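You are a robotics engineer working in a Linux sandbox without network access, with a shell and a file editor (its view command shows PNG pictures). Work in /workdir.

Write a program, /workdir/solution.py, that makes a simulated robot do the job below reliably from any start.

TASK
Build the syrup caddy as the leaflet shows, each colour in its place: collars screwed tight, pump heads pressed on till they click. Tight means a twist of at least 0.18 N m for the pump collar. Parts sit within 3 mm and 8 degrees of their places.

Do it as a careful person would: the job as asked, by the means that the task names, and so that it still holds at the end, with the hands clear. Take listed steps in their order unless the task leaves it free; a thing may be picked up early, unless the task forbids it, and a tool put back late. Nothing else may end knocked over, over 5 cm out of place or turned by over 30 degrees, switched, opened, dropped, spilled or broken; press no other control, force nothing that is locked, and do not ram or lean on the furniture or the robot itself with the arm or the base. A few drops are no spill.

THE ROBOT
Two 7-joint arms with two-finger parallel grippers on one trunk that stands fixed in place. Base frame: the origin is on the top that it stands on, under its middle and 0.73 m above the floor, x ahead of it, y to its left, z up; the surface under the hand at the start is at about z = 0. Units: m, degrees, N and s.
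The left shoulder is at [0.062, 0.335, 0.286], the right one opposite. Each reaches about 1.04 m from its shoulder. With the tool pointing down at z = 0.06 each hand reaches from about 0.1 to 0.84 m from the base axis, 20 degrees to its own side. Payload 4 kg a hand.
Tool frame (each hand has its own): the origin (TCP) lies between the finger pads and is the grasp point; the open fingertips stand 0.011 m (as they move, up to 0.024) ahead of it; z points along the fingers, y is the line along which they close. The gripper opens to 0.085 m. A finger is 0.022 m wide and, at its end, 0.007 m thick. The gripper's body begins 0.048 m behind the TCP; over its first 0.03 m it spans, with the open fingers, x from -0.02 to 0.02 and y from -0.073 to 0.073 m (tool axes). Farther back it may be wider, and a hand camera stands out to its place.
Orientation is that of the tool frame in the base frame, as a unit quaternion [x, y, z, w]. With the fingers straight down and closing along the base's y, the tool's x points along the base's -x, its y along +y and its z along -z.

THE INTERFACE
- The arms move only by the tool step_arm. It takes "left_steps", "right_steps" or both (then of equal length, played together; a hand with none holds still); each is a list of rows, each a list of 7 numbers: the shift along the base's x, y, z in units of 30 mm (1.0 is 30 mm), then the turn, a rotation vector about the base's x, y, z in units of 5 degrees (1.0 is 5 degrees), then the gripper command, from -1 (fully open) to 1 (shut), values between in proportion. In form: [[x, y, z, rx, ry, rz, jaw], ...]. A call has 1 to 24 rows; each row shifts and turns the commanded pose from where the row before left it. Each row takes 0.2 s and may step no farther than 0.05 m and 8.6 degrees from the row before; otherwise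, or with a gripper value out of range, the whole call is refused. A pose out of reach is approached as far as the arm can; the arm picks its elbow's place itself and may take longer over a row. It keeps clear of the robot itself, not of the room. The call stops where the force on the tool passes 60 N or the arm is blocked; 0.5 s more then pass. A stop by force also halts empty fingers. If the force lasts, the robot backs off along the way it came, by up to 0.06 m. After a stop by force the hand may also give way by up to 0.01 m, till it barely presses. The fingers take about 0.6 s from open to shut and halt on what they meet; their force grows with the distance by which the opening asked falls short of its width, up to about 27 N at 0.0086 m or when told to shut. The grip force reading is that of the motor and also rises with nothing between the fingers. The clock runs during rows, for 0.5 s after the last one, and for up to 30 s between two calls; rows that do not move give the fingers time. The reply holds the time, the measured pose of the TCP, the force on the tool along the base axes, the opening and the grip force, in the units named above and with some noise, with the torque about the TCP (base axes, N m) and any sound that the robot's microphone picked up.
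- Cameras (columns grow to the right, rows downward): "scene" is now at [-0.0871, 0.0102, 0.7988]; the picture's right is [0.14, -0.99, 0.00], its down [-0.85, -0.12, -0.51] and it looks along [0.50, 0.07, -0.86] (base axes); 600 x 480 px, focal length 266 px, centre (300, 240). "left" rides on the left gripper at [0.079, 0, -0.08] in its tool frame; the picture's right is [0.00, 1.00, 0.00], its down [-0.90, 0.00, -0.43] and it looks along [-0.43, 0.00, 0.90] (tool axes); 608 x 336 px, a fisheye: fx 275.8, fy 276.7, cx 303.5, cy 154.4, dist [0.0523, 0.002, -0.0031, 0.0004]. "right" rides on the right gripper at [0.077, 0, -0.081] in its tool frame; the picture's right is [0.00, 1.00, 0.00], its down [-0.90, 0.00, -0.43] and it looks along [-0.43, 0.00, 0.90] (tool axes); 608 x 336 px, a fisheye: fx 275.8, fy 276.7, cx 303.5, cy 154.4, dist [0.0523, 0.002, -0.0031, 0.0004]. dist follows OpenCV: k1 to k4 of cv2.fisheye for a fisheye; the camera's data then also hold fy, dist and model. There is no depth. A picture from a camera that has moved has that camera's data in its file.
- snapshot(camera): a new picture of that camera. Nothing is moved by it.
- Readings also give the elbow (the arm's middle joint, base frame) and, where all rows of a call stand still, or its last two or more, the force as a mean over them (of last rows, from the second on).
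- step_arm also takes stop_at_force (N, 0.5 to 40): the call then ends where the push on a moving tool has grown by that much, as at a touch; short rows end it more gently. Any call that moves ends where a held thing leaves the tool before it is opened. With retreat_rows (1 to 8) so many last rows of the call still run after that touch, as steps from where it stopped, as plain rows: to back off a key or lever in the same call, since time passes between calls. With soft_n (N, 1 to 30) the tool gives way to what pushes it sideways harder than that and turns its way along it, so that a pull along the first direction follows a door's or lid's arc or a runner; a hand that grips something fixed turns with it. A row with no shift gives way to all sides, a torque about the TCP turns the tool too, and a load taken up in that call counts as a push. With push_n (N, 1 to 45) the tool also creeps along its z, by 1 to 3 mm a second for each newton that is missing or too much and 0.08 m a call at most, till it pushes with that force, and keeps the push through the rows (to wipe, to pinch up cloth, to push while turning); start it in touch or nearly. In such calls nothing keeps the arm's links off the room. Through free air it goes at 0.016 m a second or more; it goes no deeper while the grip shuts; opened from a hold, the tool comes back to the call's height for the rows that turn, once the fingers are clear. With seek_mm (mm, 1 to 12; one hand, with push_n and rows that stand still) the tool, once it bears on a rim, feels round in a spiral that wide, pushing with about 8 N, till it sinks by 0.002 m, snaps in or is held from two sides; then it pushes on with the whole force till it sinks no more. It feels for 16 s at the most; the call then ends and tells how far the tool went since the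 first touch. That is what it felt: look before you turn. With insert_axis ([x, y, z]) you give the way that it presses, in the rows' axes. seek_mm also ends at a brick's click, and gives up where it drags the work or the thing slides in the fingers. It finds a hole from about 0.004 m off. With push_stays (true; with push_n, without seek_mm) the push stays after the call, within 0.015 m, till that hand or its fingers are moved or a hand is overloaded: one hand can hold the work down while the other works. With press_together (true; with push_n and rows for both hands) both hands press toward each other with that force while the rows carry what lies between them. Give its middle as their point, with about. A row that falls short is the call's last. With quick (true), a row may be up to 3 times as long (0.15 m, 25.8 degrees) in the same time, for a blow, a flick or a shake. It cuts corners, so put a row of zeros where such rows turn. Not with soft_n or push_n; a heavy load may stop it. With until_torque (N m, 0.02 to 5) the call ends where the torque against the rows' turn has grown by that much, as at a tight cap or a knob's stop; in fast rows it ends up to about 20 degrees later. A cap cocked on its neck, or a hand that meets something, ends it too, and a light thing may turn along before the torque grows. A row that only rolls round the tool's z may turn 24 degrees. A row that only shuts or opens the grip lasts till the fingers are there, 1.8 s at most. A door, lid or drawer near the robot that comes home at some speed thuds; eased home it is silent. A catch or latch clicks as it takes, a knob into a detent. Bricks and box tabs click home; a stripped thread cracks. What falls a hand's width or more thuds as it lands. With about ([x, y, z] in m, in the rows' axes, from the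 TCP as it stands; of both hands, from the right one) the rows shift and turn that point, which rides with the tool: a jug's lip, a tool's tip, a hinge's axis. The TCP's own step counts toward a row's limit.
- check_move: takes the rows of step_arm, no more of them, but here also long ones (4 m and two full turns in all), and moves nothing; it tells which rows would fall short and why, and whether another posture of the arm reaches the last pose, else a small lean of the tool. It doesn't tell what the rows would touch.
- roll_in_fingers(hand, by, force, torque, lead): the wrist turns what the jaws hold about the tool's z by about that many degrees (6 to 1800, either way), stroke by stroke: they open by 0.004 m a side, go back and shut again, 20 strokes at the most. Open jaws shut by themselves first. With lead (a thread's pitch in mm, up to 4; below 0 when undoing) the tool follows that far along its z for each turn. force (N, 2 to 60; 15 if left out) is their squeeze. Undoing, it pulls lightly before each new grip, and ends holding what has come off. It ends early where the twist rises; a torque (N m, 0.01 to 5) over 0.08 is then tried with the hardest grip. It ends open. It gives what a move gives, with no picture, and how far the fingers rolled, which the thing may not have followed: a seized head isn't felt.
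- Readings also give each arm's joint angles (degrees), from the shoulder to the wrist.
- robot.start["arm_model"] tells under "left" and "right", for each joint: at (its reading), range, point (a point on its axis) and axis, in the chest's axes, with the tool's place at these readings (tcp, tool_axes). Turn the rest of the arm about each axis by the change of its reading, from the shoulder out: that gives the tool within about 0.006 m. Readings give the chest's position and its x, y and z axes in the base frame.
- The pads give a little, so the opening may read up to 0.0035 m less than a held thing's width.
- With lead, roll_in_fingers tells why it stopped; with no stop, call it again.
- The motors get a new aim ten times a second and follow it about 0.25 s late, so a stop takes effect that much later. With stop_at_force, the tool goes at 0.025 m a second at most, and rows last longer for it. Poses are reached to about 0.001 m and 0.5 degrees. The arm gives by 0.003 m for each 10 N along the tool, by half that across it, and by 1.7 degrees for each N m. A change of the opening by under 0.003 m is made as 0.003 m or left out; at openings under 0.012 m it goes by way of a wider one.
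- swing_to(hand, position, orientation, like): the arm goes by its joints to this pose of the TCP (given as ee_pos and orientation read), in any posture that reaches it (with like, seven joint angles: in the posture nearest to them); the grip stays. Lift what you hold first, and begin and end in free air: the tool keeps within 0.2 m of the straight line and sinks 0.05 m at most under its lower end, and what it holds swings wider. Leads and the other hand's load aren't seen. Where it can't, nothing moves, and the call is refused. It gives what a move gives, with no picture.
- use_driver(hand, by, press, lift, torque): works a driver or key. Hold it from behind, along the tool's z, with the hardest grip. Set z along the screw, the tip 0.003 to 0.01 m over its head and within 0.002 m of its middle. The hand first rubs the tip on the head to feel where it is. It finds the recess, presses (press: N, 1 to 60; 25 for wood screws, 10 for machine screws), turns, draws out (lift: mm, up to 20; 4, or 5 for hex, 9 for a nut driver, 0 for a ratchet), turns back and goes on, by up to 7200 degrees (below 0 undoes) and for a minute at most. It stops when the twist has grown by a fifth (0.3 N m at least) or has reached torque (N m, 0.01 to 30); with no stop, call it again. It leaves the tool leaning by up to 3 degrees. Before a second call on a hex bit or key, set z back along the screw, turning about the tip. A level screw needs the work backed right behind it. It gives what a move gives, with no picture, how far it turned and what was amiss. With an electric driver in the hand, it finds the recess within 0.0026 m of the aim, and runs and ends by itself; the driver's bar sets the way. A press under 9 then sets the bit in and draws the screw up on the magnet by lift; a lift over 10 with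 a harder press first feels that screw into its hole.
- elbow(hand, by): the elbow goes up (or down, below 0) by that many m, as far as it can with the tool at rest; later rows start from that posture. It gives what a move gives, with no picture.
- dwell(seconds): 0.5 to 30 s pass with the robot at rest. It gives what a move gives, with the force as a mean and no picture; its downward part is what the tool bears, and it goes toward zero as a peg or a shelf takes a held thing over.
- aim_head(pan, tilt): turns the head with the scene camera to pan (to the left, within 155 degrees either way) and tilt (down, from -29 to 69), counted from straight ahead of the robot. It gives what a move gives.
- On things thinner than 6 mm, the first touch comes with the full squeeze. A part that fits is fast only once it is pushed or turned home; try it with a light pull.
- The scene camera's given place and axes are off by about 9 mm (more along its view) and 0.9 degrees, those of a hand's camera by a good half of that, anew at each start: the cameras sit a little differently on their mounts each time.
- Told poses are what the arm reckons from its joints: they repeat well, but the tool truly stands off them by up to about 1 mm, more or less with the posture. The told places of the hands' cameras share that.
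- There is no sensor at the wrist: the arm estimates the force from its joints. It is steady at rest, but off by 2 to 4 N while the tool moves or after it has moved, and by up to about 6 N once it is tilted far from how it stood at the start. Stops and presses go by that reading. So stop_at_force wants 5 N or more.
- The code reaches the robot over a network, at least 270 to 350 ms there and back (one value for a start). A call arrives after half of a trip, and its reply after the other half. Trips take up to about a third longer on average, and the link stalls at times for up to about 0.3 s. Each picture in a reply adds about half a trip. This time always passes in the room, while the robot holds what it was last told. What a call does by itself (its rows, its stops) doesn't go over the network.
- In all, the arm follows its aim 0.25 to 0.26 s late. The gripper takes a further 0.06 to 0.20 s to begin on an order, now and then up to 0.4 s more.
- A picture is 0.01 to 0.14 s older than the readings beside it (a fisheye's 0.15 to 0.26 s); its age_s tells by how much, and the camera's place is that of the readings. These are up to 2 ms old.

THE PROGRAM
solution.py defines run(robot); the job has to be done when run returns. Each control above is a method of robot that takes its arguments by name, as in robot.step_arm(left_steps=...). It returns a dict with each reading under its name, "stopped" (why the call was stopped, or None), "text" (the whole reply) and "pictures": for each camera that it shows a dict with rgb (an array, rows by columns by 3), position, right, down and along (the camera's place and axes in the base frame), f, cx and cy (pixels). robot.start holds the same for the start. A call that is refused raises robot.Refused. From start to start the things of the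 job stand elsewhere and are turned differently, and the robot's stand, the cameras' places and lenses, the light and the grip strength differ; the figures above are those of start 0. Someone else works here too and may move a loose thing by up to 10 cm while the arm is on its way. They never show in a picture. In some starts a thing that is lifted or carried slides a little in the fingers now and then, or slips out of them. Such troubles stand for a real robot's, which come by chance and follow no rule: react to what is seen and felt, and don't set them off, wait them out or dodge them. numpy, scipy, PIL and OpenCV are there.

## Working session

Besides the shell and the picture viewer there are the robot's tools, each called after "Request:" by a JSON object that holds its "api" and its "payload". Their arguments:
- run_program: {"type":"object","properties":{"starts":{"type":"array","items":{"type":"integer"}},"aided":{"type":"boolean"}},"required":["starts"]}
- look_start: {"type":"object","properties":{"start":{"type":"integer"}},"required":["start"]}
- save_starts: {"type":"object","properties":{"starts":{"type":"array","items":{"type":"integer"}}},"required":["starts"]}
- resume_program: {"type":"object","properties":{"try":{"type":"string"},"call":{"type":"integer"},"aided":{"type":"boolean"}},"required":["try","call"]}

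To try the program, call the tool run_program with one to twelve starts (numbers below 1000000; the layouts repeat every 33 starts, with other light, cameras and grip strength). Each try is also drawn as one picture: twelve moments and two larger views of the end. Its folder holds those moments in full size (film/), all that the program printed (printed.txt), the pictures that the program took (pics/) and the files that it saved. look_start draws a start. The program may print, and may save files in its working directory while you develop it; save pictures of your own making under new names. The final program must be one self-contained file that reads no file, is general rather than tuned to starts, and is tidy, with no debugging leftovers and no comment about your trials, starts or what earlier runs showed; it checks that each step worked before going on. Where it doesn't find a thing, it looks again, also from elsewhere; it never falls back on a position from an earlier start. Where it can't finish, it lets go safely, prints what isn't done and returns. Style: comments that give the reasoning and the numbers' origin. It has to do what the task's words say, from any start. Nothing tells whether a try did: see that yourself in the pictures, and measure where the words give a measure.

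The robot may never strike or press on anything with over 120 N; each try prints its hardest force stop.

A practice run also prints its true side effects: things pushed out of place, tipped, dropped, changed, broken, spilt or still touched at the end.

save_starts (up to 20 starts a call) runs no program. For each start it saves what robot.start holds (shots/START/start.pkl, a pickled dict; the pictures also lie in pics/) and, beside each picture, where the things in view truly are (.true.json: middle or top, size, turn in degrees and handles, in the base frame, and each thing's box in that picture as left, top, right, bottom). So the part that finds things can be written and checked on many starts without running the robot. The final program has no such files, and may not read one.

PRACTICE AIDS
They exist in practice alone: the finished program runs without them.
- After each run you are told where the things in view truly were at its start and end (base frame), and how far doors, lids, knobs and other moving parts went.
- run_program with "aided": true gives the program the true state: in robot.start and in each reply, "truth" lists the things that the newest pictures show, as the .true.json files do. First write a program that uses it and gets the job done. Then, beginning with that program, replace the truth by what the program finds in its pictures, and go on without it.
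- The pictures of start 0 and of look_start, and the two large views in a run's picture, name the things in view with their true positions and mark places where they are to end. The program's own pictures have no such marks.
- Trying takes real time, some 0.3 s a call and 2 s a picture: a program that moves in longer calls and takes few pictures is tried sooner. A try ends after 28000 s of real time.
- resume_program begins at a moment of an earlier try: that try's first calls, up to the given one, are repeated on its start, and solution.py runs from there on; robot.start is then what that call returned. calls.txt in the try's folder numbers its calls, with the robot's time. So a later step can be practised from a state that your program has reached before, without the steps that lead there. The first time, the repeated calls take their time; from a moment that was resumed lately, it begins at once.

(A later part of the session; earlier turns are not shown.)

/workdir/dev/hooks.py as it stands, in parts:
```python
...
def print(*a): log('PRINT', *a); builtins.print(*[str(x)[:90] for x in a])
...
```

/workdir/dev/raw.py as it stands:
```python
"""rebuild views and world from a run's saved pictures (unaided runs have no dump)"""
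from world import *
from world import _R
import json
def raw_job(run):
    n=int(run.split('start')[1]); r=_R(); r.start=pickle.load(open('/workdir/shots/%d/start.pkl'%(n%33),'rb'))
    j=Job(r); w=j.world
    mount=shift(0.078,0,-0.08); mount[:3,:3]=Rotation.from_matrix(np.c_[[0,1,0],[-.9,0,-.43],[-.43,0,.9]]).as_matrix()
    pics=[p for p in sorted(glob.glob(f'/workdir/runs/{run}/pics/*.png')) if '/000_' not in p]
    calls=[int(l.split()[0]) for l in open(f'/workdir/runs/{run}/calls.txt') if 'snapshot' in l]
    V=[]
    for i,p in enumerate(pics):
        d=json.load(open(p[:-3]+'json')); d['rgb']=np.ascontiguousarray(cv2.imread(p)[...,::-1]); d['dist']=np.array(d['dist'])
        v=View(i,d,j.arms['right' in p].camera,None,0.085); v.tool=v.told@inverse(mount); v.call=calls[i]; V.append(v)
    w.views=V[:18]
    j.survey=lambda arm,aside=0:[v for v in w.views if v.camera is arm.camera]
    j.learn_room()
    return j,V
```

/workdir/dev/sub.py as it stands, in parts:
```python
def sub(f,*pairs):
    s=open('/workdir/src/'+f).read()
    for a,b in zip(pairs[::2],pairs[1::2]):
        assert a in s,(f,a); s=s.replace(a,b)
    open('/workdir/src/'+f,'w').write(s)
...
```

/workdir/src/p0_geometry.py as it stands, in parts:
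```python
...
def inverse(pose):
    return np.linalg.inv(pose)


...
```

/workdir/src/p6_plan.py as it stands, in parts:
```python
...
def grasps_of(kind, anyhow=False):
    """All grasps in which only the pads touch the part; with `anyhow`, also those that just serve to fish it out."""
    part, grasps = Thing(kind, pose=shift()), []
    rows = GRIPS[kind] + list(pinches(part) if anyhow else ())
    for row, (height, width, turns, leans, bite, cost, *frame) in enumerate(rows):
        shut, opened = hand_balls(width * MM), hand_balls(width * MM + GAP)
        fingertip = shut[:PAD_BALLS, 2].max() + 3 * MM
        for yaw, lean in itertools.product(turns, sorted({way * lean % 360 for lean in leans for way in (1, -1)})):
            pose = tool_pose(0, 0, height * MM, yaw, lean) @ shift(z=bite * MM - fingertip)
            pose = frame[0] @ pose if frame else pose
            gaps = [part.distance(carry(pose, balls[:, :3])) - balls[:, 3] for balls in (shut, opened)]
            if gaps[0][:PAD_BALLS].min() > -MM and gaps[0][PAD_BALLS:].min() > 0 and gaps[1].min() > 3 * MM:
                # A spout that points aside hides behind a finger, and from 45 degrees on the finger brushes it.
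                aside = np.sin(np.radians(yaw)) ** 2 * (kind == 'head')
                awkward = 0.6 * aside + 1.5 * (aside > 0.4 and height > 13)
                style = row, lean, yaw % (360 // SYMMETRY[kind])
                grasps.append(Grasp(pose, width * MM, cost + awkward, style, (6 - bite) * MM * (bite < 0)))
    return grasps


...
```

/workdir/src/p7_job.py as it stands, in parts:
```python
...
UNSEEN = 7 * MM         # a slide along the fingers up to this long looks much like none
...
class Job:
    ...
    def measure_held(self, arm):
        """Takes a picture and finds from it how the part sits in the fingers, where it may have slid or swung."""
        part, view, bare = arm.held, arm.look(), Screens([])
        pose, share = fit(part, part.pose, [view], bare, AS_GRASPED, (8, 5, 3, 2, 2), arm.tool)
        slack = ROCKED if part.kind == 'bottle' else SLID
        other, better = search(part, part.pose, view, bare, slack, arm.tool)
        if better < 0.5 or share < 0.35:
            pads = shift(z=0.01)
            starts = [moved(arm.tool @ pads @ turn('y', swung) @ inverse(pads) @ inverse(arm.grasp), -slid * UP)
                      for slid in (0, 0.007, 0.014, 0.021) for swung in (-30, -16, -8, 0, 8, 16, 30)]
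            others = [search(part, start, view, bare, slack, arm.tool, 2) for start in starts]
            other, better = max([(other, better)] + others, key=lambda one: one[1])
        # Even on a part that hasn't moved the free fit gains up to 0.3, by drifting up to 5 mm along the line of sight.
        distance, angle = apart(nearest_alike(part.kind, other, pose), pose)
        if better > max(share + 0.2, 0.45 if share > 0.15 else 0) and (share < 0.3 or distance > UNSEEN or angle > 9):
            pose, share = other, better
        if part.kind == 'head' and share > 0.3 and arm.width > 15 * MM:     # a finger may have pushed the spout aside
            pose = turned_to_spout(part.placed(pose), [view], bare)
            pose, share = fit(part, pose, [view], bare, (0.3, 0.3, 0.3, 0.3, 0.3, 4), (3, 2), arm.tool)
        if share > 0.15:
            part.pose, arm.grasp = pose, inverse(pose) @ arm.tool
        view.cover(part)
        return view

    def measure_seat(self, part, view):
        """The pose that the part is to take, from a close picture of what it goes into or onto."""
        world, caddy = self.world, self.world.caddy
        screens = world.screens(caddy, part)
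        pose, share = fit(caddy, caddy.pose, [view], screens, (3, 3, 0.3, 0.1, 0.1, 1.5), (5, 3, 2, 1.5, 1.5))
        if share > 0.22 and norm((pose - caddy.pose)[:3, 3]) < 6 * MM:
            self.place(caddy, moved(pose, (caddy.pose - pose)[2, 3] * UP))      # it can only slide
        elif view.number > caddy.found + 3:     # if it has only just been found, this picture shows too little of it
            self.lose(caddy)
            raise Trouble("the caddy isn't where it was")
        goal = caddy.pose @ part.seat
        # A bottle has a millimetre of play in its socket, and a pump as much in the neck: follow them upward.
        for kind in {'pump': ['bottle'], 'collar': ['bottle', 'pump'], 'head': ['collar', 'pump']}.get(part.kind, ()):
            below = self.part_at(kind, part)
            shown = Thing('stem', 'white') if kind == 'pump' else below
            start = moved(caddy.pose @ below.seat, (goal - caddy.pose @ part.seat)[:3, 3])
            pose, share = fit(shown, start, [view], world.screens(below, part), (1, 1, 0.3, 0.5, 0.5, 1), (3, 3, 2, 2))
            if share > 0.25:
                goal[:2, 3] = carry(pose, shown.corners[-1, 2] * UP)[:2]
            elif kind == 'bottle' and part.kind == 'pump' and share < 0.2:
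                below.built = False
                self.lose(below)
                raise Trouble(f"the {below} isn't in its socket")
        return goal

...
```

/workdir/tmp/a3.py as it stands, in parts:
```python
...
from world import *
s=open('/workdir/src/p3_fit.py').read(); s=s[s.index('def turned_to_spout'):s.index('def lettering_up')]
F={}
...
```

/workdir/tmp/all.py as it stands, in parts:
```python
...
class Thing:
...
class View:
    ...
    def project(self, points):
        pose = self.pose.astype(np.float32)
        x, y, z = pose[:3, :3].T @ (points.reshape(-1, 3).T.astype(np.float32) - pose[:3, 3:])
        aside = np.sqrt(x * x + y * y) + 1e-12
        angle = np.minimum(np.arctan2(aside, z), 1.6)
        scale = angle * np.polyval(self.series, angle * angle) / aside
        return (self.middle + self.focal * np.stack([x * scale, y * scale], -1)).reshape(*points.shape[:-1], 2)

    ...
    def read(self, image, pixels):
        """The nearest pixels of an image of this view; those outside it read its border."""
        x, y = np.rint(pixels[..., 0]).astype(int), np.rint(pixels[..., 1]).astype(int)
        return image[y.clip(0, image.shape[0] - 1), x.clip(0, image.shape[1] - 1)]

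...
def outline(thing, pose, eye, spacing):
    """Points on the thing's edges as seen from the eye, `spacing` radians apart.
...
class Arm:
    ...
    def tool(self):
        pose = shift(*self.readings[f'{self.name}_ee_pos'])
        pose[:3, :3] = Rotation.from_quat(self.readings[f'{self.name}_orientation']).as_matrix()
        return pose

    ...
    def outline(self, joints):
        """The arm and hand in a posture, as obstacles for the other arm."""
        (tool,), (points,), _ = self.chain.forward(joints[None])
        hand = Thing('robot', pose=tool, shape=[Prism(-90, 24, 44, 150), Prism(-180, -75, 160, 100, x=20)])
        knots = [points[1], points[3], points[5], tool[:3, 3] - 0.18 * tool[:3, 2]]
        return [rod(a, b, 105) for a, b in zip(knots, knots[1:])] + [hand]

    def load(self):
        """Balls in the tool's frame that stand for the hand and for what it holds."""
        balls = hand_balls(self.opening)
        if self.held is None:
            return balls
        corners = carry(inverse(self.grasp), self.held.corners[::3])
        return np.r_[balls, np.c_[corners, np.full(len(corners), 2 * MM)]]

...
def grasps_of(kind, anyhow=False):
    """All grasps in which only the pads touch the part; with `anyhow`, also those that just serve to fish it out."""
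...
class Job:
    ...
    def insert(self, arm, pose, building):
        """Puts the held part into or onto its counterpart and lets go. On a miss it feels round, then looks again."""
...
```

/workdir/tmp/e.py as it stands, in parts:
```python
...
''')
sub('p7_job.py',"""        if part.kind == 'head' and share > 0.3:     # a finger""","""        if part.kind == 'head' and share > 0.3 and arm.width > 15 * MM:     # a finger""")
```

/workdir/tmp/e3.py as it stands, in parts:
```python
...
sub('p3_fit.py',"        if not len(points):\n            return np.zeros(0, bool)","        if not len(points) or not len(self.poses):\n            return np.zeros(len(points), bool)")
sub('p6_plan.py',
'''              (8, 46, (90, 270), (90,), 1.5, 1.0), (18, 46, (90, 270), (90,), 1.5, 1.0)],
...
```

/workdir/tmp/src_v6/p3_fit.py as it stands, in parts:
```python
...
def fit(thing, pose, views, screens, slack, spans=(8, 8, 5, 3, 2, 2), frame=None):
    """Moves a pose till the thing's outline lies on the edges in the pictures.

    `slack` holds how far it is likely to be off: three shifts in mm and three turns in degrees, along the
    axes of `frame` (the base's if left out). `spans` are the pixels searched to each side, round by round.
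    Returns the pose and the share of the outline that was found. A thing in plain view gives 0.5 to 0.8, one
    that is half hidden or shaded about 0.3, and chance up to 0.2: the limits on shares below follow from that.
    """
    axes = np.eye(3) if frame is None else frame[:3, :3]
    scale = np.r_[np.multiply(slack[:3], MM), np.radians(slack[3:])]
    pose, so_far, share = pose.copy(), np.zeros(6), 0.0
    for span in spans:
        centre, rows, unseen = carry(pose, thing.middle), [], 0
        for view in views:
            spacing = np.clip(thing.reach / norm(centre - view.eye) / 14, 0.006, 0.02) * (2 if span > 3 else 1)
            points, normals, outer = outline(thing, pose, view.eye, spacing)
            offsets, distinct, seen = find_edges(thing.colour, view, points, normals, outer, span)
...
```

Request:
{"api": "run_program", "payload": {"starts": [161,62], "aided": true}}

```text
start 161: the program ran to its end; ended at 1739 s after 600 calls; force stops 0; side effects: none; picture: runs/026_start161/film.png
truly, at the start (base frame, m): syrup caddy middle [0.393, 0.042, 0.023], turned -91.0 degrees; lime pump bottle middle [0.44, 0.329, 0.062], turned 144.0 degrees; syrup pump middle [0.295, -0.16, 0.078], turned -98.0 degrees; lime name plate middle [0.362, -0.291, 0.027], turned -98.0 degrees; mango pump bottle middle [0.431, 0.186, 0.053], turned -179.0 degrees; syrup pump middle [0.38, -0.173, 0.078], turned -98.0 degrees; mango name plate middle [0.447, -0.303, 0.027], turned -98.0 degrees; ginger pump bottle middle [0.315, 0.492, 0.053], turned -77.0 degrees; syrup pump middle [0.465, -0.186, 0.078], turned -98.0 degrees; ginger name plate middle [0.277, -0.278, 0.027], turned -98.0 degrees; pump collar middle [0.272, 0.309, 0.02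], turned -174.0 degrees; pump head middle [0.631, -0.206, 0.012], turned 66.0 degrees; pump collar middle [0.513, 0.37, 0.02], turned -167.0 degrees; pump head middle [0.245, -0.223, 0.021], turned -168.0 degrees; pump collar middle [0.213, 0.418, 0.011], turned -63.0 degrees; pump head middle [0.37, -0.229, 0.021], turned -98.0 degrees
truly, at the end (base frame, m): syrup caddy middle [0.393, 0.042, 0.023], turned -91.0 degrees; lime pump bottle middle [0.411, 0.13, 0.066], turned 89.0 degrees; syrup pump middle [0.409, -0.047, 0.092], turned -97.0 degrees; lime name plate middle [0.355, 0.13, 0.031], turned 89.0 degrees; mango pump bottle middle [0.409, 0.042, 0.066], turned -92.0 degrees; syrup pump middle [0.41, 0.042, 0.092], turned -101.0 degrees; mango name plate middle [0.353, 0.042, 0.031], turned 88.0 degrees; ginger pump bottle middle [0.408, -0.047, 0.066], turned 179.0 degrees; syrup pump middle [0.412, 0.13, 0.092], turned -59.0 degrees; ginger name plate middle [0.352, -0.045, 0.031], turned 89.0 degrees; pump collar middle [0.408, -0.047, 0.116], turned 95.0 degrees; pump head middle [0.399, 0.131, 0.162], turned -94.0 degrees; pump collar middle [0.409, 0.042, 0.116], turned 139.0 degrees; pump head middle [0.397, 0.042, 0.162], turned -92.0 degrees; pump collar middle [0.411, 0.13, 0.116], turned 79.0 degrees; pump head middle [0.396, -0.047, 0.162], turned -90.0 degrees
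Trying again: the lime bottle slipped out of the fingers.
Trying again: the black collar slipped out of the fingers.
Trying again: swing_to was refused: it found no way there; nothing moved.
The caddy is built.

start 62: the program ran to its end; ended at 1483 s after 488 calls; force stops 0; side effects: none; picture: runs/026_start62/film.png
truly, at the start (base frame, m): syrup caddy middle [0.393, 0.042, 0.023], turned -91.0 degrees; lime pump bottle middle [0.44, 0.33, 0.062], turned 144.0 degrees; syrup pump middle [0.295, -0.16, 0.078], turned -98.0 degrees; lime name plate middle [0.362, -0.291, 0.027], turned -98.0 degrees; mango pump bottle middle [0.431, 0.186, 0.053], turned -179.0 degrees; syrup pump middle [0.38, -0.173, 0.078], turned -98.0 degrees; mango name plate middle [0.447, -0.303, 0.027], turned -98.0 degrees; ginger pump bottle middle [0.315, 0.492, 0.053], turned -77.0 degrees; syrup pump middle [0.465, -0.186, 0.078], turned -98.0 degrees; ginger name plate middle [0.277, -0.278, 0.027], turned -98.0 degrees; pump collar middle [0.271, 0.309, 0.02], turned -174.0 degrees; pump head middle [0.631, -0.206, 0.012], turned 66.0 degrees; pump collar middle [0.513, 0.37, 0.02], turned -167.0 degrees; pump head middle [0.246, -0.222, 0.021], turned -168.0 degrees; pump collar middle [0.213, 0.418, 0.011], turned -63.0 degrees; pump head middle [0.37, -0.229, 0.021], turned -98.0 degrees
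truly, at the end (base frame, m): syrup caddy middle [0.393, 0.042, 0.023], turned -91.0 degrees; lime pump bottle middle [0.411, 0.129, 0.066], turned 89.0 degrees; syrup pump middle [0.408, -0.047, 0.092], turned -74.0 degrees; lime name plate middle [0.355, 0.13, 0.031], turned 89.0 degrees; mango pump bottle middle [0.41, 0.042, 0.066], turned 178.0 degrees; syrup pump middle [0.412, 0.129, 0.092], turned -56.0 degrees; mango name plate middle [0.354, 0.042, 0.031], turned 89.0 degrees; ginger pump bottle middle [0.408, -0.047, 0.066], turned 179.0 degrees; syrup pump middle [0.41, 0.042, 0.092], turned -74.0 degrees; ginger name plate middle [0.352, -0.046, 0.031], turned 89.0 degrees; pump collar middle [0.41, 0.042, 0.116], turned 143.0 degrees; pump head middle [0.399, 0.13, 0.162], turned -92.0 degrees; pump collar middle [0.408, -0.047, 0.116], turned 66.0 degrees; pump head middle [0.397, 0.042, 0.162], turned -92.0 degrees; pump collar middle [0.411, 0.129, 0.116], turned -137.0 degrees; pump head middle [0.395, -0.047, 0.162], turned -91.0 degrees
Trying again: the lime head slipped out of the fingers.
Trying again: no way was found to get the lime head to its place.
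Trying again: no way was found to get the lime head to its place.
The caddy is built.
```

```bash
cd /workdir; cat dev/L; grep -n "PRINT\|in_the_way.*-> [a-z]" runs/025_start158/log.txt runs/026_start161/log.txt runs/026_start62/log.txt | cut -c1-170
```

```text
#!/bin/sh
# L run from to [grep -v pattern]
awk -v a=$2 -v b=$3 '$1>=a && $1<=b' /workdir/runs/$1/log.txt | grep -Ev "${4:-ZZZ}" | sed -E "s/\{'(left|right)_steps': /{/; s/'stop_at_force'/sf/; s/ q \[[^]]*\]//; s/stopped in row ([0-9]+) \((left|right) hand\): the force on the tool changed by as much as asked.*/TOUCH\1/; s/^ *([0-9]+)\.[0-9] +[0-9]+ +/\1 /; s/step_arm/st/; s/swing_to/sw/; s/ \{\}//" | cut -c1-${W:-200}
runs/025_start158/log.txt:50: 491.3    64 PRINT Trying again: no way was found to get the white pump to its place.
runs/025_start158/log.txt:138: 636.5    85 PRINT Trying again: no way was found to get the white pump to its place.
runs/025_start158/log.txt:152: 656.2   102 = in_the_way (white pump (black collar black collar black collar lime head mango head ginger head)) -> ginger head 
runs/025_start158/log.txt:241: 818.1   130 PRINT Trying again: the white pump doesn't seem to sit right.
runs/025_start158/log.txt:284: 919.6   169 PRINT Trying again: the caddy isn't where it was.
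runs/025_start158/log.txt:327:1027.6   188 PRINT Trying again: the ginger bottle isn't in its socket.
runs/025_start158/log.txt:825:1948.4   259 PRINT Trying again: the lime plate slipped out of the fingers.
runs/025_start158/log.txt:837:1960.2   260 PRINT Trying again: no way was found to get the lime plate to its place.
runs/025_start158/log.txt:890:2048.8   273 PRINT Trying again: no way was found to get the lime plate to its place.
runs/025_start158/log.txt:972:2211.1   281 PRINT The caddy is built.
runs/026_start161/log.txt:87: 193.6    59 = in_the_way (lime bottle (mango bottle black collar black collar black collar lime head mango head)) -> mango bottle 
runs/026_start161/log.txt:144: 324.4    88 PRINT Trying again: the lime bottle slipped out of the fingers.
runs/026_start161/log.txt:469: 874.7   171 PRINT Trying again: the black collar slipped out of the fingers.
runs/026_start161/log.txt:496: 920.4   178 PRINT Trying again: swing_to was refused: it found no way there; nothing moved.
runs/026_start161/log.txt:985:1731.8   218 PRINT The caddy is built.
runs/026_start62/log.txt:84: 193.5    61 = in_the_way (lime bottle (mango bottle black collar black collar black collar lime head mango head)) -> mango bottle 
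runs/026_start62/log.txt:570:1065.1   130 PRINT Trying again: the lime head slipped out of the fingers.
runs/026_start62/log.txt:589:1108.5   135 PRINT Trying again: no way was found to get the lime head to its place.
runs/026_start62/log.txt:647:1186.9   143 PRINT Trying again: no way was found to get the lime head to its place.
runs/026_start62/log.txt:842:1475.7   165 PRINT The caddy is built.
```

```bash
cd /workdir; W=175 sh dev/L 025_start158 700 1060 'swing_to|> look_at|> find'
```

```text
700 101 st l {13, sf: 9} [347.1 -228.4 38.0|t164.8 y-150.2] F [-0.4, -1.4, -0.9] w 0.0424 
702 102 st l {1} [347.0 -229.0 38.8|t165.1 y-150.3] F [0.4, -1.4, 0.8] w 0.0276 
705 103 st l {9} [346.9 -228.8 217.2|t165.1 y-150.3] F [1.5, -1.1, -2.6] w 0.0276 
705 fit ginger head v36 [349.7 -227.1 187.6|t0.2 y179.7] -> [350.2 -227.3 187.5|t0.6 y179.2] share 0.70
705 search ginger head v36 [349.7 -227.1 187.6|t0.2 y179.7] -> [351.1 -227.2 186.9|t0.7 y178.7] share 0.72
705 fit ginger head v36 [350.2 -227.3 187.5|t0.6 y179.2] -> [350.2 -227.3 187.5|t0.6 y179.1] share 0.70
705 = measure_held (left) -> v36 [350.2 -227.3 187.5|t0.6 y179.1] ERR[1.3 0.9 0.2] true t0 y-91.0 inhand [4.1 -0.4 29.6|t164.5 y31.5]
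705 > get_rid (left)
705 fit ginger head v37 [350.2 -227.3 187.5|t0.6 y179.1] -> [350.3 -227.3 187.5|t0.6 y178.9] share 0.71
705 search ginger head v37 [350.2 -227.3 187.5|t0.6 y179.1] -> [351.4 -227.1 186.7|t1.2 y178.5] share 0.72
705 fit ginger head v37 [350.3 -227.3 187.5|t0.6 y178.9] -> [350.3 -227.3 187.5|t0.6 y178.9] share 0.71
705 = measure_held (left) -> v37 [350.3 -227.3 187.5|t0.6 y178.9] ERR[ 1.4 -0.   0.1] true t0 y-91.0 inhand [4.1 -0.5 29.7|t164.4 y31.7]
705 = to_go_on (left) -> (stage [190.0 -60.0 0.0|t0.0 y-150.0]) 
705 > set_down (left [190.0 -60.0 0.0|t0.0 y-150.0])
724 107 st l {24, sf: 12} [187.9 -63.3 77.8|t164.5 y-119.0] F [1.1, -0.4, -1.0] w 0.0276 
726 108 st l {3, sf: 12} [187.6 -63.2 60.6|t164.5 y-119.0] F [-0.6, 0.5, -1.2] w 0.0276 
726 fit ginger head v38 [189.9 -59.9 30.9|t0.1 y-149.8] -> [189.8 -59.9 30.7|t0.2 y-150.0] share 0.79
726 search ginger head v38 [189.9 -59.9 30.9|t0.1 y-149.8] -> [190.0 -59.7 30.6|t0.4 y-150.2] share 0.79
726 fit ginger head v38 [189.8 -59.9 30.7|t0.2 y-150.0] -> [189.8 -59.9 30.7|t0.2 y-150.0] share 0.79
726 = measure_held (left) -> v38 [189.8 -59.9 30.7|t0.2 y-150.0] ERR[ 1.5  1.6 -0.8] true t1 y-60.0 inhand [4.1 -0.5 29.9|t164.6 y32.0]
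728 110 st l {4, sf: 12} [187.8 -63.1 40.1|t164.5 y-119.0] F [-0.9, 0.2, -1.9] w 0.0276 
731 111 st l {6, sf: 6} [187.6 -63.3 29.9|t164.7 y-119.0] F [0.7, 0.2, -1.7] w 0.0276 stopped in row 6 (left hand): the force on the tool changed by as much as was asked; the 
731 = lower (left [190.0 -60.0 0.0|t0.0 y-150.0] 0.004 6) -> None high 0.0
732 112 st l {1} [187.6 -63.3 29.8|t164.7 y-119.0] F [0.7, 0.1, -2.1] w 0.042 
734 113 st l {4} [181.2 -75.1 78.2|t164.7 y-119.0] F [0.3, 0.3, -3.2] w 0.042 
734 = to_pick (white pump) -> (right G(1, 315, 0)) 
742 115 st r {1} [349.9 -309.8 659.7|t145.1 y0.2] F [-1.1, -1.3, -0.7] w 0.0265 
744 116 st l {4} [181.6 -75.0 211.8|t164.7 y-119.0] F [0.8, -0.3, -2.2] w 0.042 
758 120 st r {22, sf: 12} [385.4 -257.1 79.5|t141.6 y-79.8] F [-1.7, -1.9, -1.2] w 0.0265 
758 fit white pump v41 [357.1 -101.3 11.8|t83.5 y100.2] -> [356.9 -101.7 11.4|t83.2 y100.3] share 0.39
758 fit white pump v41 [357.0 -101.3 12.0|t83.6 y100.3] -> [356.2 -102.1 12.0|t83.6 y100.9] share 0.39
758 = confirm (white pump v41) -> True [356.2 -102.1 12.0|t83.6 y100.2] ERR[0.2 0.6 0.7] true t82 y165.0
761 122 st r {1} [386.2 -257.4 79.6|t141.6 y-79.1] F [-1.2, -2.0, -1.9] w 0.0265 
765 123 st r {13, sf: 9} [380.6 -228.1 40.8|t140.9 y-78.8] F [-3.3, -2.7, -2.1] w 0.0265 
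766 124 st r {1, sf: 9} [381.5 -226.9 39.5|t141.7 y-79.4] F [-4.1, -1.2, -0.8] w 0.0265 
767 125 st r {1, sf: 9} [380.0 -227.4 40.0|t141.4 y-79.1] F [-2.5, 0.0, -1.8] w 0.0265 
768 126 st r {1} [380.0 -227.2 40.0|t141.5 y-79.3] F [-2.6, -0.1, -1.8] w 0.0116 
771 127 st r {9} [379.4 -227.6 219.9|t141.4 y-79.0] F [-1.8, 0.0, -2.5] w 0.0116 
771 fit white pump v42 [354.7 -102.6 191.9|t83.6 y99.9] -> [354.7 -102.6 191.9|t83.6 y99.9] share 0.00
771 search white pump v42 [354.7 -102.6 191.9|t83.6 y99.9] -> [365.4 -97.3 196.9|t93.2 y-20.6] share 0.34
771 = measure_held (right) -> v42 [365.4 -97.3 196.9|t93.2 y-20.6] ERR[-0.9  4.9 -5. ] true t82 y169.0 inhand [-87.7 -11.5 99.4|t124.8 y-167.6]
771 = to_go_on (right) -> (build [339.4 -52.8 23.5|t0.2 y132.7]) 
771 > insert (right [339.4 -52.8 23.5|t0.2 y132.7] True)
774 129 st r {1} [379.5 -227.6 230.0|t141.4 y-79.0] F [-1.7, -1.8, -2.4] w 0.0116 
784 132 st r {9, sf: 12} [322.4 -24.9 263.6|t124.4 y-26.3] F [-0.6, 0.4, -0.1] w 0.0116 
784 fit white pump v43 [339.3 -53.1 134.6|t0.3 y132.9] -> [339.7 -52.7 134.7|t0.5 y132.6] share 0.10
784 search white pump v43 [339.3 -53.1 134.6|t0.3 y132.9] -> [364.3 -61.0 140.0|t17.8 y126.5] share 0.39
784 = measure_held (right) -> v43 [364.3 -61.0 140.0|t17.8 y126.5] ERR[  7.5 -10.2  -3.3] true t15 y160.0 inhand [-68.1 -20.5 115.2|t137.8 y-159.3]
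788 134 st r {2} [322.7 -24.7 312.8|t124.5 y-26.5] F [-0.2, -0.8, -0.8] w 0.0116 
794 136 st r {9, sf: 12} [333.9 -23.5 266.5|t137.5 y-17.1] F [0.1, 0.4, -0.3] w 0.0116 
794 fit white pump v44 [339.2 -52.8 134.4|t0.4 y132.6] -> [338.8 -53.4 134.5|t0.8 y133.2] share 0.21
794 search white pump v44 [339.2 -52.8 134.4|t0.4 y132.6] -> [339.4 -53.1 133.5|t4.5 y134.0] share 0.35
794 = measure_held (right) -> v44 [338.8 -53.4 134.5|t0.8 y133.2] ERR[ 7.2 -9.5 -5.5] true t19 y164.0 inhand [-68.1 -19.7 115.4|t137.9 y-160.2]
794 fit metal caddy v44 [327.0 35.7 0.2|t0.2 y-92.3] -> [325.6 35.3 0.1|t0.2 y-92.3] share 0.55
794 fit ginger bottle v44 [338.0 -53.2 13.5|t0.2 y-92.3] -> [338.4 -53.1 13.5|t0.2 y-92.3] share 0.31
794 = measure_seat (white pump v44) -> [338.2 -52.7 23.5|t0.2 y-92.3] caddy [325.6 35.3 0.2|t0.2 y-92.3] ERR[-1.5 -0.7 -0.3] true t0 y-92.0
797 138 st r {2, sf: 12} [333.0 -23.9 257.6|t137.7 y-17.7] F [0.4, -0.7, -0.6] w 0.0116 
798 139 st r {1, sf: 12} [332.6 -24.7 257.7|t137.7 y-18.3] F [0.3, -0.3, -0.7] w 0.0116 
804 140 st r {24, sf: 8} [331.9 -24.3 213.4|t137.8 y-18.1] F [-0.1, 0.3, -0.3] w 0.0116 stopped in row 21 (right hand): the force on the tool changed by as much as was asked; 
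808 141 st r {24, sf: 8} [329.3 -26.4 180.7|t137.5 y-17.7] F [-0.2, 0.5, 0.9] w 0.012 stopped in row 16 (right hand): the force on the tool changed by as much as was asked; th
809 142 st r {12, sf: 8} [329.1 -25.5 180.1|t137.6 y-17.9] F [-0.7, 0.4, 0.5] w 0.012 stopped in row 3 (right hand): the force on the tool changed by as much as was asked; the
809 = lower (right [338.2 -52.7 23.5|t0.2 y132.7] 0.096 8) -> None high 24.7
815 143 st r {2, 'push_n': 8, 'seek_mm': 4, 'insert_axis': [0, 0, -1]} [323.2 -23.7 158.4|t138.9 y-18.7] F [0.2, 0.9, 1.7] w 0.012 stopped in row 2 (right hand): it sank and b
815 = feel_in (8 4) -> right joints allow a turn about the tool's z of: [90.0, -320.0] | the right tool went since the first touch: [-0.0059, 0.0016, -0.0216] | stopped in row
816 144 st r {1} [323.2 -23.7 158.3|t138.9 y-18.7] F [0.9, 0.6, 1.0] w 0.0256 
818 145 st r {4} [304.5 3.5 195.6|t139.0 y-18.7] F [0.8, 0.4, -0.9] w 0.0256 
818 fit metal caddy v45 [325.6 35.3 0.2|t0.2 y-92.3] -> [326.0 34.4 0.2|t0.2 y-91.8] share 0.48
818 fit ginger bottle v45 [339.3 -54.0 13.5|t0.2 y-91.8] -> [339.5 -53.9 13.5|t0.2 y-91.9] share 0.66
818 = measure_seat (white pump v45) -> [339.3 -53.6 23.5|t0.2 y-91.8] caddy [326.0 34.4 0.2|t0.2 y-91.8] ERR[-1.  -1.5 -0.3] true t0 y-92.0
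818 fit white pump v45 [339.4 -53.5 23.5|t0.2 y133.2] -> [339.4 -53.4 23.5|t0.2 y133.2] share 0.01
818 ! check (white pump v45) the white pump doesn't seem to sit right
818 ! build_in (white pump) the white pump doesn't seem to sit right
818 PRINT Trying again: the white pump doesn't seem to sit right.
818 CK 8 call 146
818 > build_in (white pump)
820 147 st r {1} [304.4 4.0 217.1|t139.1 y-18.7] F [0.1, -0.5, -0.2] w 0.0256 
836 = recognise (white pump True [ 0.3392 -0.0532  0.0925]) -> 0.4459 [138.6 -25.2 3.2|t83.7 y177.7] ERR[-3.9 -3.  -5.3] true t79 y100.0
854 = recognise (white pump True [ 0.3392 -0.0532  0.0925]) -> 0.4013 [141.7 -25.8 -0.7|t79.9 y-173.0] ERR[-1.4 -2.8 -4.6] true t79 y100.0
854 = to_pick (white pump) -> (left G(2, 270, 0)) 
854 = in_the_way (white pump (black collar black collar black collar lime head mango head ginger head)) -> None 
854 = to_pick (white pump) -> (right G(1, 75, 0)) 
876 161 st r {1} [266.3 -130.4 211.9|t150.0 y-59.7] F [-1.8, 0.0, -1.5] w 0.0256 
892 164 st r {22, sf: 12} [263.1 -13.8 86.7|t165.8 y174.9] F [-1.0, 1.5, -1.1] w 0.0256 
892 fit white pump v53 [141.7 -25.8 -0.7|t79.9 y-173.0] -> [144.5 -23.7 -1.2|t79.2 y-174.5] share 0.68
892 fit white pump v53 [142.9 -22.7 4.4|t79.4 y145.2] -> [142.6 -22.2 4.4|t79.4 y145.0] share 0.84
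892 = confirm (white pump v53) -> True [142.6 -22.2 4.4|t79.4 y-173.4] ERR[-0.6  1.3  1.1] true t79 y100.0
897 166 st r {1} [262.1 -9.1 94.2|t166.3 y175.4] F [-0.2, -0.5, -2.2] w 0.0256 
900 167 st r {13, sf: 9} [257.9 -20.7 44.4|t165.9 y175.0] F [-1.5, 0.2, -0.2] w 0.0256 
901 168 st r {1} [257.9 -20.8 44.3|t165.9 y175.1] F [-1.6, 0.2, 0.0] w 0.0116 
904 169 st r {10} [257.9 -20.7 230.6|t165.9 y175.1] F [-0.3, 0.1, -1.7] w 0.0116 
904 fit white pump v54 [142.6 -22.4 190.6|t79.3 y-174.4] -> [142.2 -20.8 190.2|t79.4 y-173.9] share 0.65
904 search white pump v54 [142.6 -22.4 190.6|t79.3 y-174.4] -> [141.7 -20.6 191.2|t80.6 y-175.5] share 0.72
904 = measure_held (right) -> v54 [142.2 -20.8 190.2|t79.4 y-173.9] ERR[-1.   1.9  0.9] true t79 y111.0 inhand [112.2 1.7 49.1|t104.9 y-46.4]
904 = to_go_on (right) -> (build [339.2 -53.9 23.5|t0.2 y148.2]) 
904 > insert (right [339.2 -53.9 23.5|t0.2 y148.2] True)
919 172 st r {9, sf: 12} [324.4 -41.9 254.9|t104.7 y132.9] F [1.3, 0.1, -0.2] w 0.0116 
919 fit white pump v55 [339.0 -54.4 133.9|t0.3 y148.6] -> [339.6 -54.0 134.4|t0.8 y148.4] share 0.30
919 search white pump v55 [339.0 -54.4 133.9|t0.3 y148.6] -> [340.3 -54.4 134.7|t0.9 y148.4] share 0.29
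919 = measure_held (right) -> v55 [339.6 -54.0 134.4|t0.8 y148.4] ERR[-0.4  0.6 -0.6] true t1 y122.0 inhand [111.7 2.3 49.1|t105.0 y-45.5]
919 fit metal caddy v55 [326.0 34.4 0.2|t0.2 y-91.8] -> [326.0 34.4 0.2|t0.2 y-91.8] share 0.00
919 ! measure_seat (white pump v55) the caddy isn't where it was
919 ! insert (right [339.2 -53.9 23.5|t0.2 y148.2] True) the caddy isn't where it was
919 ! build_in (white pump) the caddy isn't where it was
919 PRINT Trying again: the caddy isn't where it was.
919 > build_in (white pump)
925 174 st r {2} [325.3 -42.6 309.4|t104.9 y132.6] F [1.1, 0.5, -1.8] w 0.0116 
937 = recognise (metal caddy True [0.326  0.0345 0.0227]) -> 0.04654 [432.5 17.3 -0.1|t0.0 y92.7] ERR[105.5 -18.7  -0.6] true t0 y-92.0
955 = recognise (metal caddy True [0.326  0.0345 0.0227]) -> 0.4564 [326.8 36.4 0.2|t0.1 y-92.1] ERR[-0.3  0.4 -0.3] true t0 y-92.0
955 > survey (right)
995 = recognise (metal caddy) -> 0.6057 [326.9 36.7 0.1|t0.3 y-92.2] ERR[-0.2  0.8 -0.4] true t0 y-92.0
1010 = recognise (metal caddy True None) -> 0.6122 [326.8 36.6 0.2|t0.4 y-92.2] ERR[-0.3  0.7 -0.3] true t0 y-92.0
1010 = to_go_on (right) -> (build [339.4 -51.8 23.6|t0.4 y147.8]) 
1010 > insert (right [339.4 -51.8 23.6|t0.4 y147.8] True)
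1027 213 st r {9, sf: 12} [325.3 -38.8 255.3|t104.6 y135.1] F [0.4, 0.7, -1.1] w 0.0116 
1027 fit white pump v74 [339.3 -52.3 134.8|t0.4 y147.8] -> [339.6 -52.3 134.7|t0.7 y147.7] share 0.28
1027 search white pump v74 [339.3 -52.3 134.8|t0.4 y147.8] -> [343.6 -57.0 133.9|t2.8 y148.3] share 0.30
1027 = measure_held (right) -> v74 [339.6 -52.3 134.7|t0.7 y147.7] ERR[-3.2  2.9 -0.3] true t6 y118.0 inhand [111.8 2.5 49.3|t105.1 y-44.9]
1027 fit metal caddy v74 [326.8 36.6 0.2|t0.4 y-92.2] -> [326.8 36.6 0.2|t0.4 y-92.2] share 0.00
1027 fit ginger bottle v74 [339.4 -51.9 13.6|t0.4 y-92.2] -> [339.4 -51.9 13.6|t0.4 y-92.2] share 0.00
1027 ! measure_seat (white pump v74) the ginger bottle isn't in its socket
1027 ! insert (right [339.4 -51.8 23.6|t0.4 y147.8] True) the ginger bottle isn't in its socket
1027 ! build_in (white pump) the ginger bottle isn't in its socket
1027 PRINT Trying again: the ginger bottle isn't in its socket.
1027 > get_rid (right)
1031 215 st r {2} [325.8 -38.5 309.6|t104.8 y135.3] F [0.7, -0.3, -1.9] w 0.0116 
1031 fit white pump v75 [339.7 -51.6 188.9|t0.5 y147.8] -> [339.6 -51.8 189.1|t0.5 y147.8] share 0.22
1031 search white pump v75 [339.7 -51.6 188.9|t0.5 y147.8] -> [347.6 -62.9 189.9|t5.0 y149.9] share 0.35
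1031 = measure_held (right) -> v75 [339.6 -51.8 189.1|t0.5 y147.8] ERR[-3.   3.1  0.1] true t6 y118.0 inhand [111.6 2.2 49.3|t105.1 y-44.9]
1031 = to_go_on (right) -> (stage [423.3 -170.5 8.8|t0.0 y-74.3]) 
1031 > set_down (right [423.3 -170.5 8.8|t0.0 y-74.3])
1031 > insert (right [423.3 -170.5 8.8|t0.0 y-74.3] False)
1054 219 st r {12, sf: 12} [424.0 -188.7 240.2|t105.1 y-85.8] F [-1.2, -0.9, -3.8] w 0.0116 
1054 fit white pump v76 [423.2 -170.2 119.6|t0.1 y-74.1] -> [422.8 -170.2 119.8|t0.4 y-74.2] share 0.28
1054 search white pump v76 [423.2 -170.2 119.6|t0.1 y-74.1] -> [424.0 -152.8 120.9|t5.0 y-72.8] share 0.51
1054 = measure_held (right) -> v76 [424.0 -152.8 120.9|t5.0 y-72.8] ERR[-0.2  5.3  1.6] true t5 y-103.0 inhand [105.8 1.0 65.8|t110.0 y-40.0]
1059 221 st r {2, sf: 12} [424.6 -196.5 241.7|t109.9 y-90.1] F [-1.8, -1.2, -3.4] w 0.0116 
1059 fit white pump v77 [424.5 -170.7 119.8|t0.5 y-74.8] -> [424.3 -171.0 119.7|t0.4 y-74.8] share 0.48
1059 search white pump v77 [424.5 -170.7 119.8|t0.5 y-74.8] -> [424.4 -170.7 119.7|t0.5 y-75.2] share 0.49
1059 = measure_held (right) -> v77 [424.3 -171.0 119.7|t0.4 y-74.8] ERR[-0.1  5.1  1.7] true t0 y-105.0 inhand [106.0 1.1 65.6|t109.9 y-40.2]
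```

```bash
cd /workdir; cat > tmp/t6.py <<'E'
import sys; sys.path.insert(0,'/workdir/dev')
from raw import *
w,parts,V=pickle.load(open('/workdir/tmp/w158.pkl','rb'))
v=V[3]
for kind in ('pump','bottle','collar','head','plate'):
    out={}
    for g in grasps_of(kind):
        if g.style in out or g.style[2] not in (0,90,180,270): continue
        v.opening=g.width; v._clear=None
        p=Thing(kind,'white',v.tool@inverse(g.pose))
        pts,_,_=outline(p,p.pose,v.eye,0.01)
        out[g.style]=v.read(v.clear,v.project(pts)).mean()
    print(kind,' '.join('%d/%d/%d:%.2f'%(s[0],(s[1]+180)%360-180,s[2],x) for s,x in sorted(out.items()) if kind=='pump' or x<0.3))
E
OMP_NUM_THREADS=1 python3 tmp/t6.py;  grep -h "to_pick (white pump)" runs/01[6-9]_start*/log.txt runs/02*/log.txt | sed 's/.*G(/G(/; s/).*//' | sort | uniq -c | sort -rn
```

```text
pump 0/0/0:0.62 0/15/0:0.68 0/-15/0:0.50 1/45/0:0.82 1/60/0:0.75 1/75/0:0.64 1/-75/0:0.40 1/-60/0:0.35 1/-45/0:0.23 2/90/0:0.74 2/110/0:0.72 2/130/0:0.63 2/-130/0:0.61 2/-110/0:0.69 2/-90/0:0.72
bottle 
collar 
head 4/0/180:0.10 4/15/180:0.09 4/30/180:0.08 4/45/180:0.14 4/165/0:0.11 4/-180/0:0.10 4/-165/0:0.08 4/-150/0:0.05 4/-135/0:0.11 4/-15/180:0.10 5/0/180:0.11 5/15/180:0.09 5/30/180:0.11 5/45/180:0.17 5/165/0:0.14 5/-180/0:0.16 5/-165/0:0.14 5/-150/0:0.12 5/-135/0:0.07 5/-120/0:0.06 5/-30/180:0.11 5/-15/180:0.12
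plate 1/-30/0:0.21
    198 G(0, 0, 0
      3 G(1, 60, 0
      3 G(1, 315, 0
      3 G(1, 285, 0
      1 G(2, 90, 0
      1 G(2, 270, 0
      1 G(2, 110, 0
      1 G(1, 75, 0
      1 G(1, 300, 0
      1  656.2    96 ! to_pick (white pump
      1  636.5    85 ! to_pick (white pump
      1  506.5    79 ! to_pick (white pump
      1  491.3    64 ! to_pick (white pump
      1  484.0   100 ! to_pick (white pump
      1  369.3    87 ! to_pick (white pump
```

```bash
cd /workdir; W=160 sh dev/L 026_start161 874 960 '> look_at|> find|  fit '; W=160 sh dev/L 026_start62 1060 1215 'swing_to|> look_at|> find|  fit |step_arm' | grep -v "plate\|caddy" | head -30
```

```text
874 295 st r {10} [213.0 412.4 194.7|t160.2 y-78.7] F [1.0, 0.7, -0.3] w 0.0 stopped in row 9 (right hand): the held thing left the tool; the commanded pose is 
874 ! build_in (black collar) the black collar slipped out of the fingers
874 PRINT Trying again: the black collar slipped out of the fingers.
874 CK 9 call 295
874 > build_in (black collar)
875 296 st r {1} [213.1 412.8 212.7|t160.2 y-78.7] F [0.4, 0.1, 0.8] w 0.0 
881 297 sw r [465.6 78.7 285.1|t176.4 y-36.0] F [-0.3, 1.3, -0.2] w 0.0 
885 298 sw r [349.8 -310.2 659.7|t144.8 y-0.2] F [2.1, 0.1, -2.1] w 0.0 
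888 299 sw l [329.9 419.1 211.7|t149.9 y0.2] F [-1.5, -2.2, 0.2] w 0.0265 
893 301 sw l [210.3 413.1 211.1|t180.0 y80.2] F [0.5, -1.5, 0.3] w 0.0265 
898 303 sw l [302.8 343.0 212.1|t149.9 y-39.9] F [-2.5, 0.3, 0.1] w 0.0265 
898 = recognise (black collar True [0.2116 0.4191 0.0106]) -> 0.4914 [178.5 443.1 20.7|t180.0 y0.2] ERR[ 0.5  1.1 -0.8] true t180 y50.0
898 = in_the_way (black collar (black collar lime head mango head ginger head)) -> None 
898 = to_pick (black collar) -> (right G(1, 160, 0)) 
905 305 st r {1} [350.3 -309.9 659.6|t145.1 y-0.2] F [2.1, 0.2, -2.1] w 0.05 
908 306 sw l [350.2 310.3 660.5|t145.0 y0.0] F [3.0, -0.1, -1.4] w 0.0265 
912 307 sw r [412.9 17.0 317.2|t175.9 y51.6] F [0.3, 0.0, -0.4] w 0.05 
912 308 sw r [412.9 17.0 317.2|t175.9 y51.6] F [0.3, 0.0, -0.4] w 0.05 
914 309 sw r [287.2 242.4 244.3|t174.5 y74.1] F [-0.5, -0.4, -0.5] w 0.05 
914 310 sw r [287.2 242.4 244.3|t174.5 y74.1] F [-0.5, -0.4, -0.5] w 0.05 
916 311 sw r [279.7 231.7 220.6|t179.0 y71.4] F [0.5, 1.3, 0.4] w 0.05 
916 312 sw r [279.7 231.7 220.6|t179.0 y71.4] F [0.5, 1.3, 0.4] w 0.05 
918 313 sw r [213.2 324.9 324.1|t166.2 y82.4] F [0.0, 1.7, 0.2] w 0.05 
918 314 sw r [213.2 324.9 324.1|t166.2 y82.4] F [0.0, 1.7, 0.2] w 0.05 
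920 315 sw r [223.5 382.3 247.1|t162.4 y92.7] F [0.2, 0.6, 0.9] w 0.05 
920 316 sw r [223.5 382.3 247.1|t162.4 y92.7] F [0.2, 0.6, 0.9] w 0.05 
920 ! build_in (black collar) sw was refused: it found no way there; nothing moved
920 PRINT Trying again: sw was refused: it found no way there; nothing moved.
920 CK 10 call 316
920 > build_in (black collar)
920 = in_the_way (black collar (black collar lime head mango head ginger head)) -> None 
920 = to_pick (black collar) -> (right G(1, 160, 0)) 
924 317 st r {1} [223.4 382.0 247.9|t162.3 y92.6] F [0.2, 0.5, 0.6] w 0.05 
924 318 sw r [223.4 382.0 247.9|t162.3 y92.6] F [0.2, 0.5, 0.6] w 0.05 
926 319 sw r [302.5 392.4 247.0|t157.0 y85.9] F [-0.3, 0.9, 0.1] w 0.05 
926 320 sw r [302.5 392.4 247.0|t157.0 y85.9] F [-0.3, 0.9, 0.1] w 0.05 
927 321 sw r [342.3 410.0 215.7|t154.9 y86.1] F [0.5, -0.7, -0.4] w 0.05 
927 322 sw r [342.3 410.0 215.7|t154.9 y86.1] F [0.5, -0.7, -0.4] w 0.05 
929 323 sw r [278.1 468.9 356.6|t141.1 y77.8] F [1.5, -0.3, -1.2] w 0.05 
929 324 sw r [278.1 468.9 356.6|t141.1 y77.8] F [1.5, -0.3, -1.2] w 0.05 
931 325 sw r [266.7 449.8 274.5|t149.7 y74.0] F [0.7, 0.5, -1.1] w 0.05 
934 326 sw r [179.5 418.1 209.3|t159.9 y90.3] F [0.6, -0.1, 0.6] w 0.05 
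941 328 st r {23, sf: 12} [179.1 418.2 77.1|t160.0 y89.9] F [-0.1, -0.4, -0.5] w 0.05 
941 = confirm (black collar v90) -> True [177.1 440.7 20.4|t180.0 y0.2] ERR[-0.9 -1.3 -1.1] true t180 y50.0
944 330 st r {1} [176.4 416.8 76.0|t160.4 y90.2] F [0.7, 0.8, -0.9] w 0.05 
947 331 st r {13, sf: 9} [178.4 433.4 28.4|t160.0 y90.2] F [0.2, 0.8, 1.4] w 0.05 
948 332 st r {1, sf: 9} [177.5 434.2 30.2|t159.9 y90.2] F [1.0, 0.5, 0.2] w 0.05 
949 333 st r {1, sf: 9} [176.8 433.3 29.3|t159.9 y90.2] F [0.4, 1.2, 0.4] w 0.05 
951 334 st r {1} [176.9 433.3 29.0|t159.9 y90.2] F [0.5, 1.3, 0.4] w 0.0353 
954 335 st r {10} [176.4 433.0 218.8|t160.0 y90.2] F [0.2, -0.3, -0.9] w 0.0353 
954 search black collar v91 [176.3 440.4 210.3|t179.9 y0.3] -> [176.2 439.4 207.1|t177.1 y-10.2] share 0.76
954 = measure_held (right) -> v91 [176.1 440.0 209.8|t179.3 y-0.2] ERR[-1.  -1.9 -0.7] true t180 y49.0 inhand [3.5 -0.3 10.9|t19.5 y90.5]
954 = to_go_on (right) -> (pass G(0, 0, 0)) 
954 > hand_over (right G(0, 0, 0))
954 337 sw r [176.4 433.0 218.8|t160.0 y90.2] F [0.2, -0.3, -0.9] w 0.0353 
1065 ! insert (right [411.9 130.5 150.8|t0.2 y179.0] True) the lime head slipped out of the fingers
1065 ! build_in (lime head) the lime head slipped out of the fingers
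1065 PRINT Trying again: the lime head slipped out of the fingers.
1065 CK 11 call 329
1065 > build_in (lime head)
1082 = recognise (lime head True [ 0.525  -0.0322  0.0137]) -> 0.626 [534.9 71.1 -0.2|t0.1 y87.8] ERR[ 2.4 -0.9 -0.7] true t0 y-177.0
1108 = recognise (lime head True [ 0.525  -0.0322  0.0137]) -> 0.6323 [534.9 72.4 0.0|t0.1 y92.2] ERR[ 1.4  0.4 -0.5] true t0 y-177.0
1108 = in_the_way (lime head (mango head)) -> None 
1108 ! to_pick (lime head) no way was found to get the lime head to its place
1108 ! build_in (lime head) no way was found to get the lime head to its place
1108 PRINT Trying again: no way was found to get the lime head to its place.
1108 CK 12 call 343
1108 > build_in (mango head)
1126 = recognise (lime head True [0.5349 0.0724 0.0115]) -> 0.6408 [535.0 72.8 0.4|t0.2 y92.3] ERR[ 1.4  0.8 -0. ] true t0 y-177.0
1126 = to_pick (mango head) -> (left G(0, 0, 210)) 
1126 = in_the_way (mango head (lime head)) -> None 
1126 = to_pick (mango head) -> (left G(0, 0, 210)) 
1141 = confirm (mango head v97) -> True [249.5 -234.6 10.1|t0.2 y103.0] ERR[1.6 0.1 0.6] true t0 y-168.0
1153 search mango head v98 [250.0 -233.7 201.1|t0.3 y102.9] -> [251.3 -234.2 198.1|t0.5 y101.2] share 0.81
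1153 = measure_held (left) -> v98 [250.1 -233.3 200.8|t0.0 y101.1] ERR[ 1.6 -0.5  1.3] true t0 y-169.0 inhand [0.3 0.4 30.4|t179.7 y31.8]
1153 = to_go_on (left) -> (build [410.4 42.5 150.7|t0.2 y179.0]) 
1153 > insert (left [410.4 42.5 150.7|t0.2 y179.0] True)
1158 search mango head v99 [410.4 42.5 194.8|t0.2 y178.8] -> [412.2 44.1 191.7|t1.0 y178.6] share 0.74
1158 = measure_held (left) -> v99 [410.5 42.9 194.5|t0.2 y178.1] ERR[1.6 1.3 0. ] true t0 y-91.0 inhand [0.0 0.7 30.7|t179.3 y32.5]
1166 = lower (left [410.7 42.6 150.7|t0.2 y179.1] 0.01 6) -> None high 5.5
1183 = feel_in (20 4) -> left joints allow a turn about the tool's z of: [120.0, -340.0] | the left tool went since the first touch: [-0.0004, 0.0001, -0.0072] 
1186 = check (mango head v100) -> None [410.0 42.7 150.6|t0.2 y177.5] ERR[0.1 1.3 0.1] true t0 y-92.0
1186 CK 13 call 370
1186 > build_in (lime head)
1186 = in_the_way (lime head ()) -> None 
```

```bash
cd /workdir; python3 - <<'E'
import sys; sys.path.insert(0,'dev')
from sub import sub
sub('p6_plan.py','''                awkward = 0.6 * aside + 1.5 * (aside > 0.4 and height > 13)
''','''                awkward = 0.6 * aside + 1.5 * (aside > 0.4 and height > 13)
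                awkward += kind == 'pump' and 280 < lean < 320      # pointing away from the camera, it hides too
''')
sub('p3_fit.py','''    that is half hidden or shaded about 0.3, and chance up to 0.2: the limits on shares below follow from that.
''','''    that is half hidden or shaded about 0.3, and chance up to 0.2: the limits on shares below follow from that.
    The share is 0 if too little of the thing would be in view to tell.
''')
sub('p7_job.py','''        if better > max(share + 0.2, 0.45 if share > 0.15 else 0) and (share < 0.3 or distance > UNSEEN or angle > 9):
''','''        gone = 0 < share < 0.15
        if better > max(share + 0.2, 0 if gone else 0.45) and (share < 0.3 or distance > UNSEEN or angle > 9):
''','''        elif view.number > caddy.found + 3:     # if it has only just been found, this picture shows too little of it
''','''        elif share and view.number > caddy.found + 3:   # if it has just been found, this picture shows too little of it
''','''part.kind == 'pump' and share < 0.2:''','''part.kind == 'pump' and 0 < share < 0.2:''')
E
awk 'length>120' src/p*.py; cat src/p*.py > tmp/final.py; python3 tmp/lint.py | grep -v "unused local"; cp tmp/final.py solution.py; python3 -m py_compile solution.py; rm -rf __pycache__; cp -r src tmp/src_v7; grep -n "def measure_held" -A26 src/p7_job.py
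```

```text
unused globals {'run'}
unused def __post_init__
unused def __str__
["SOCKET_Y, SLOT_Y = 16, -40      # mm from the caddy's middle; x runs to the right as seen from the slots", "SYMMETRY = {'bottle': 4, 'pump': 24, 'collar': 24, 'head': 1, 'plate': 2}   # round parts are tried every 15 degrees", "HOLDERS = {'pump': 'tube', 'plate': 'stand'}    # what these parts stand in at the start", "        # Patches of colour hardly tell a part's ends apart, but its edges do: so it is also tried end for end."]
221:    def measure_held(self, arm):
222-        """Takes a picture and finds from it how the part sits in the fingers, where it may have slid or swung."""
223-        part, view, bare = arm.held, arm.look(), Screens([])
224-        pose, share = fit(part, part.pose, [view], bare, AS_GRASPED, (8, 5, 3, 2, 2), arm.tool)
225-        slack = ROCKED if part.kind == 'bottle' else SLID
226-        other, better = search(part, part.pose, view, bare, slack, arm.tool)
227-        if better < 0.5 or share < 0.35:
228-            pads = shift(z=0.01)
229-            starts = [moved(arm.tool @ pads @ turn('y', swung) @ inverse(pads) @ inverse(arm.grasp), -slid * UP)
230-                      for slid in (0, 0.007, 0.014, 0.021) for swung in (-30, -16, -8, 0, 8, 16, 30)]
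231-            others = [search(part, start, view, bare, slack, arm.tool, 2) for start in starts]
232-            other, better = max([(other, better)] + others, key=lambda one: one[1])
233-        # Even on a part that hasn't moved the free fit gains up to 0.3, by drifting up to 5 mm along the line of sight.
234-        distance, angle = apart(nearest_alike(part.kind, other, pose), pose)
235-        gone = 0 < share < 0.15
236-        if better > max(share + 0.2, 0 if gone else 0.45) and (share < 0.3 or distance > UNSEEN or angle > 9):
237-            pose, share = other, better
238-        if part.kind == 'head' and share > 0.3 and arm.width > 15 * MM:     # a finger may have pushed the spout aside
239-            pose = turned_to_spout(part.placed(pose), [view], bare)
240-            pose, share = fit(part, pose, [view], bare, (0.3, 0.3, 0.3, 0.3, 0.3, 4), (3, 2), arm.tool)
241-        if share > 0.15:
242-            part.pose, arm.grasp = pose, inverse(pose) @ arm.tool
243-        view.cover(part)
244-        return view
245-
246-    def measure_seat(self, part, view):
247-        """The pose that the part is to take, from a close picture of what it goes into or onto."""
```

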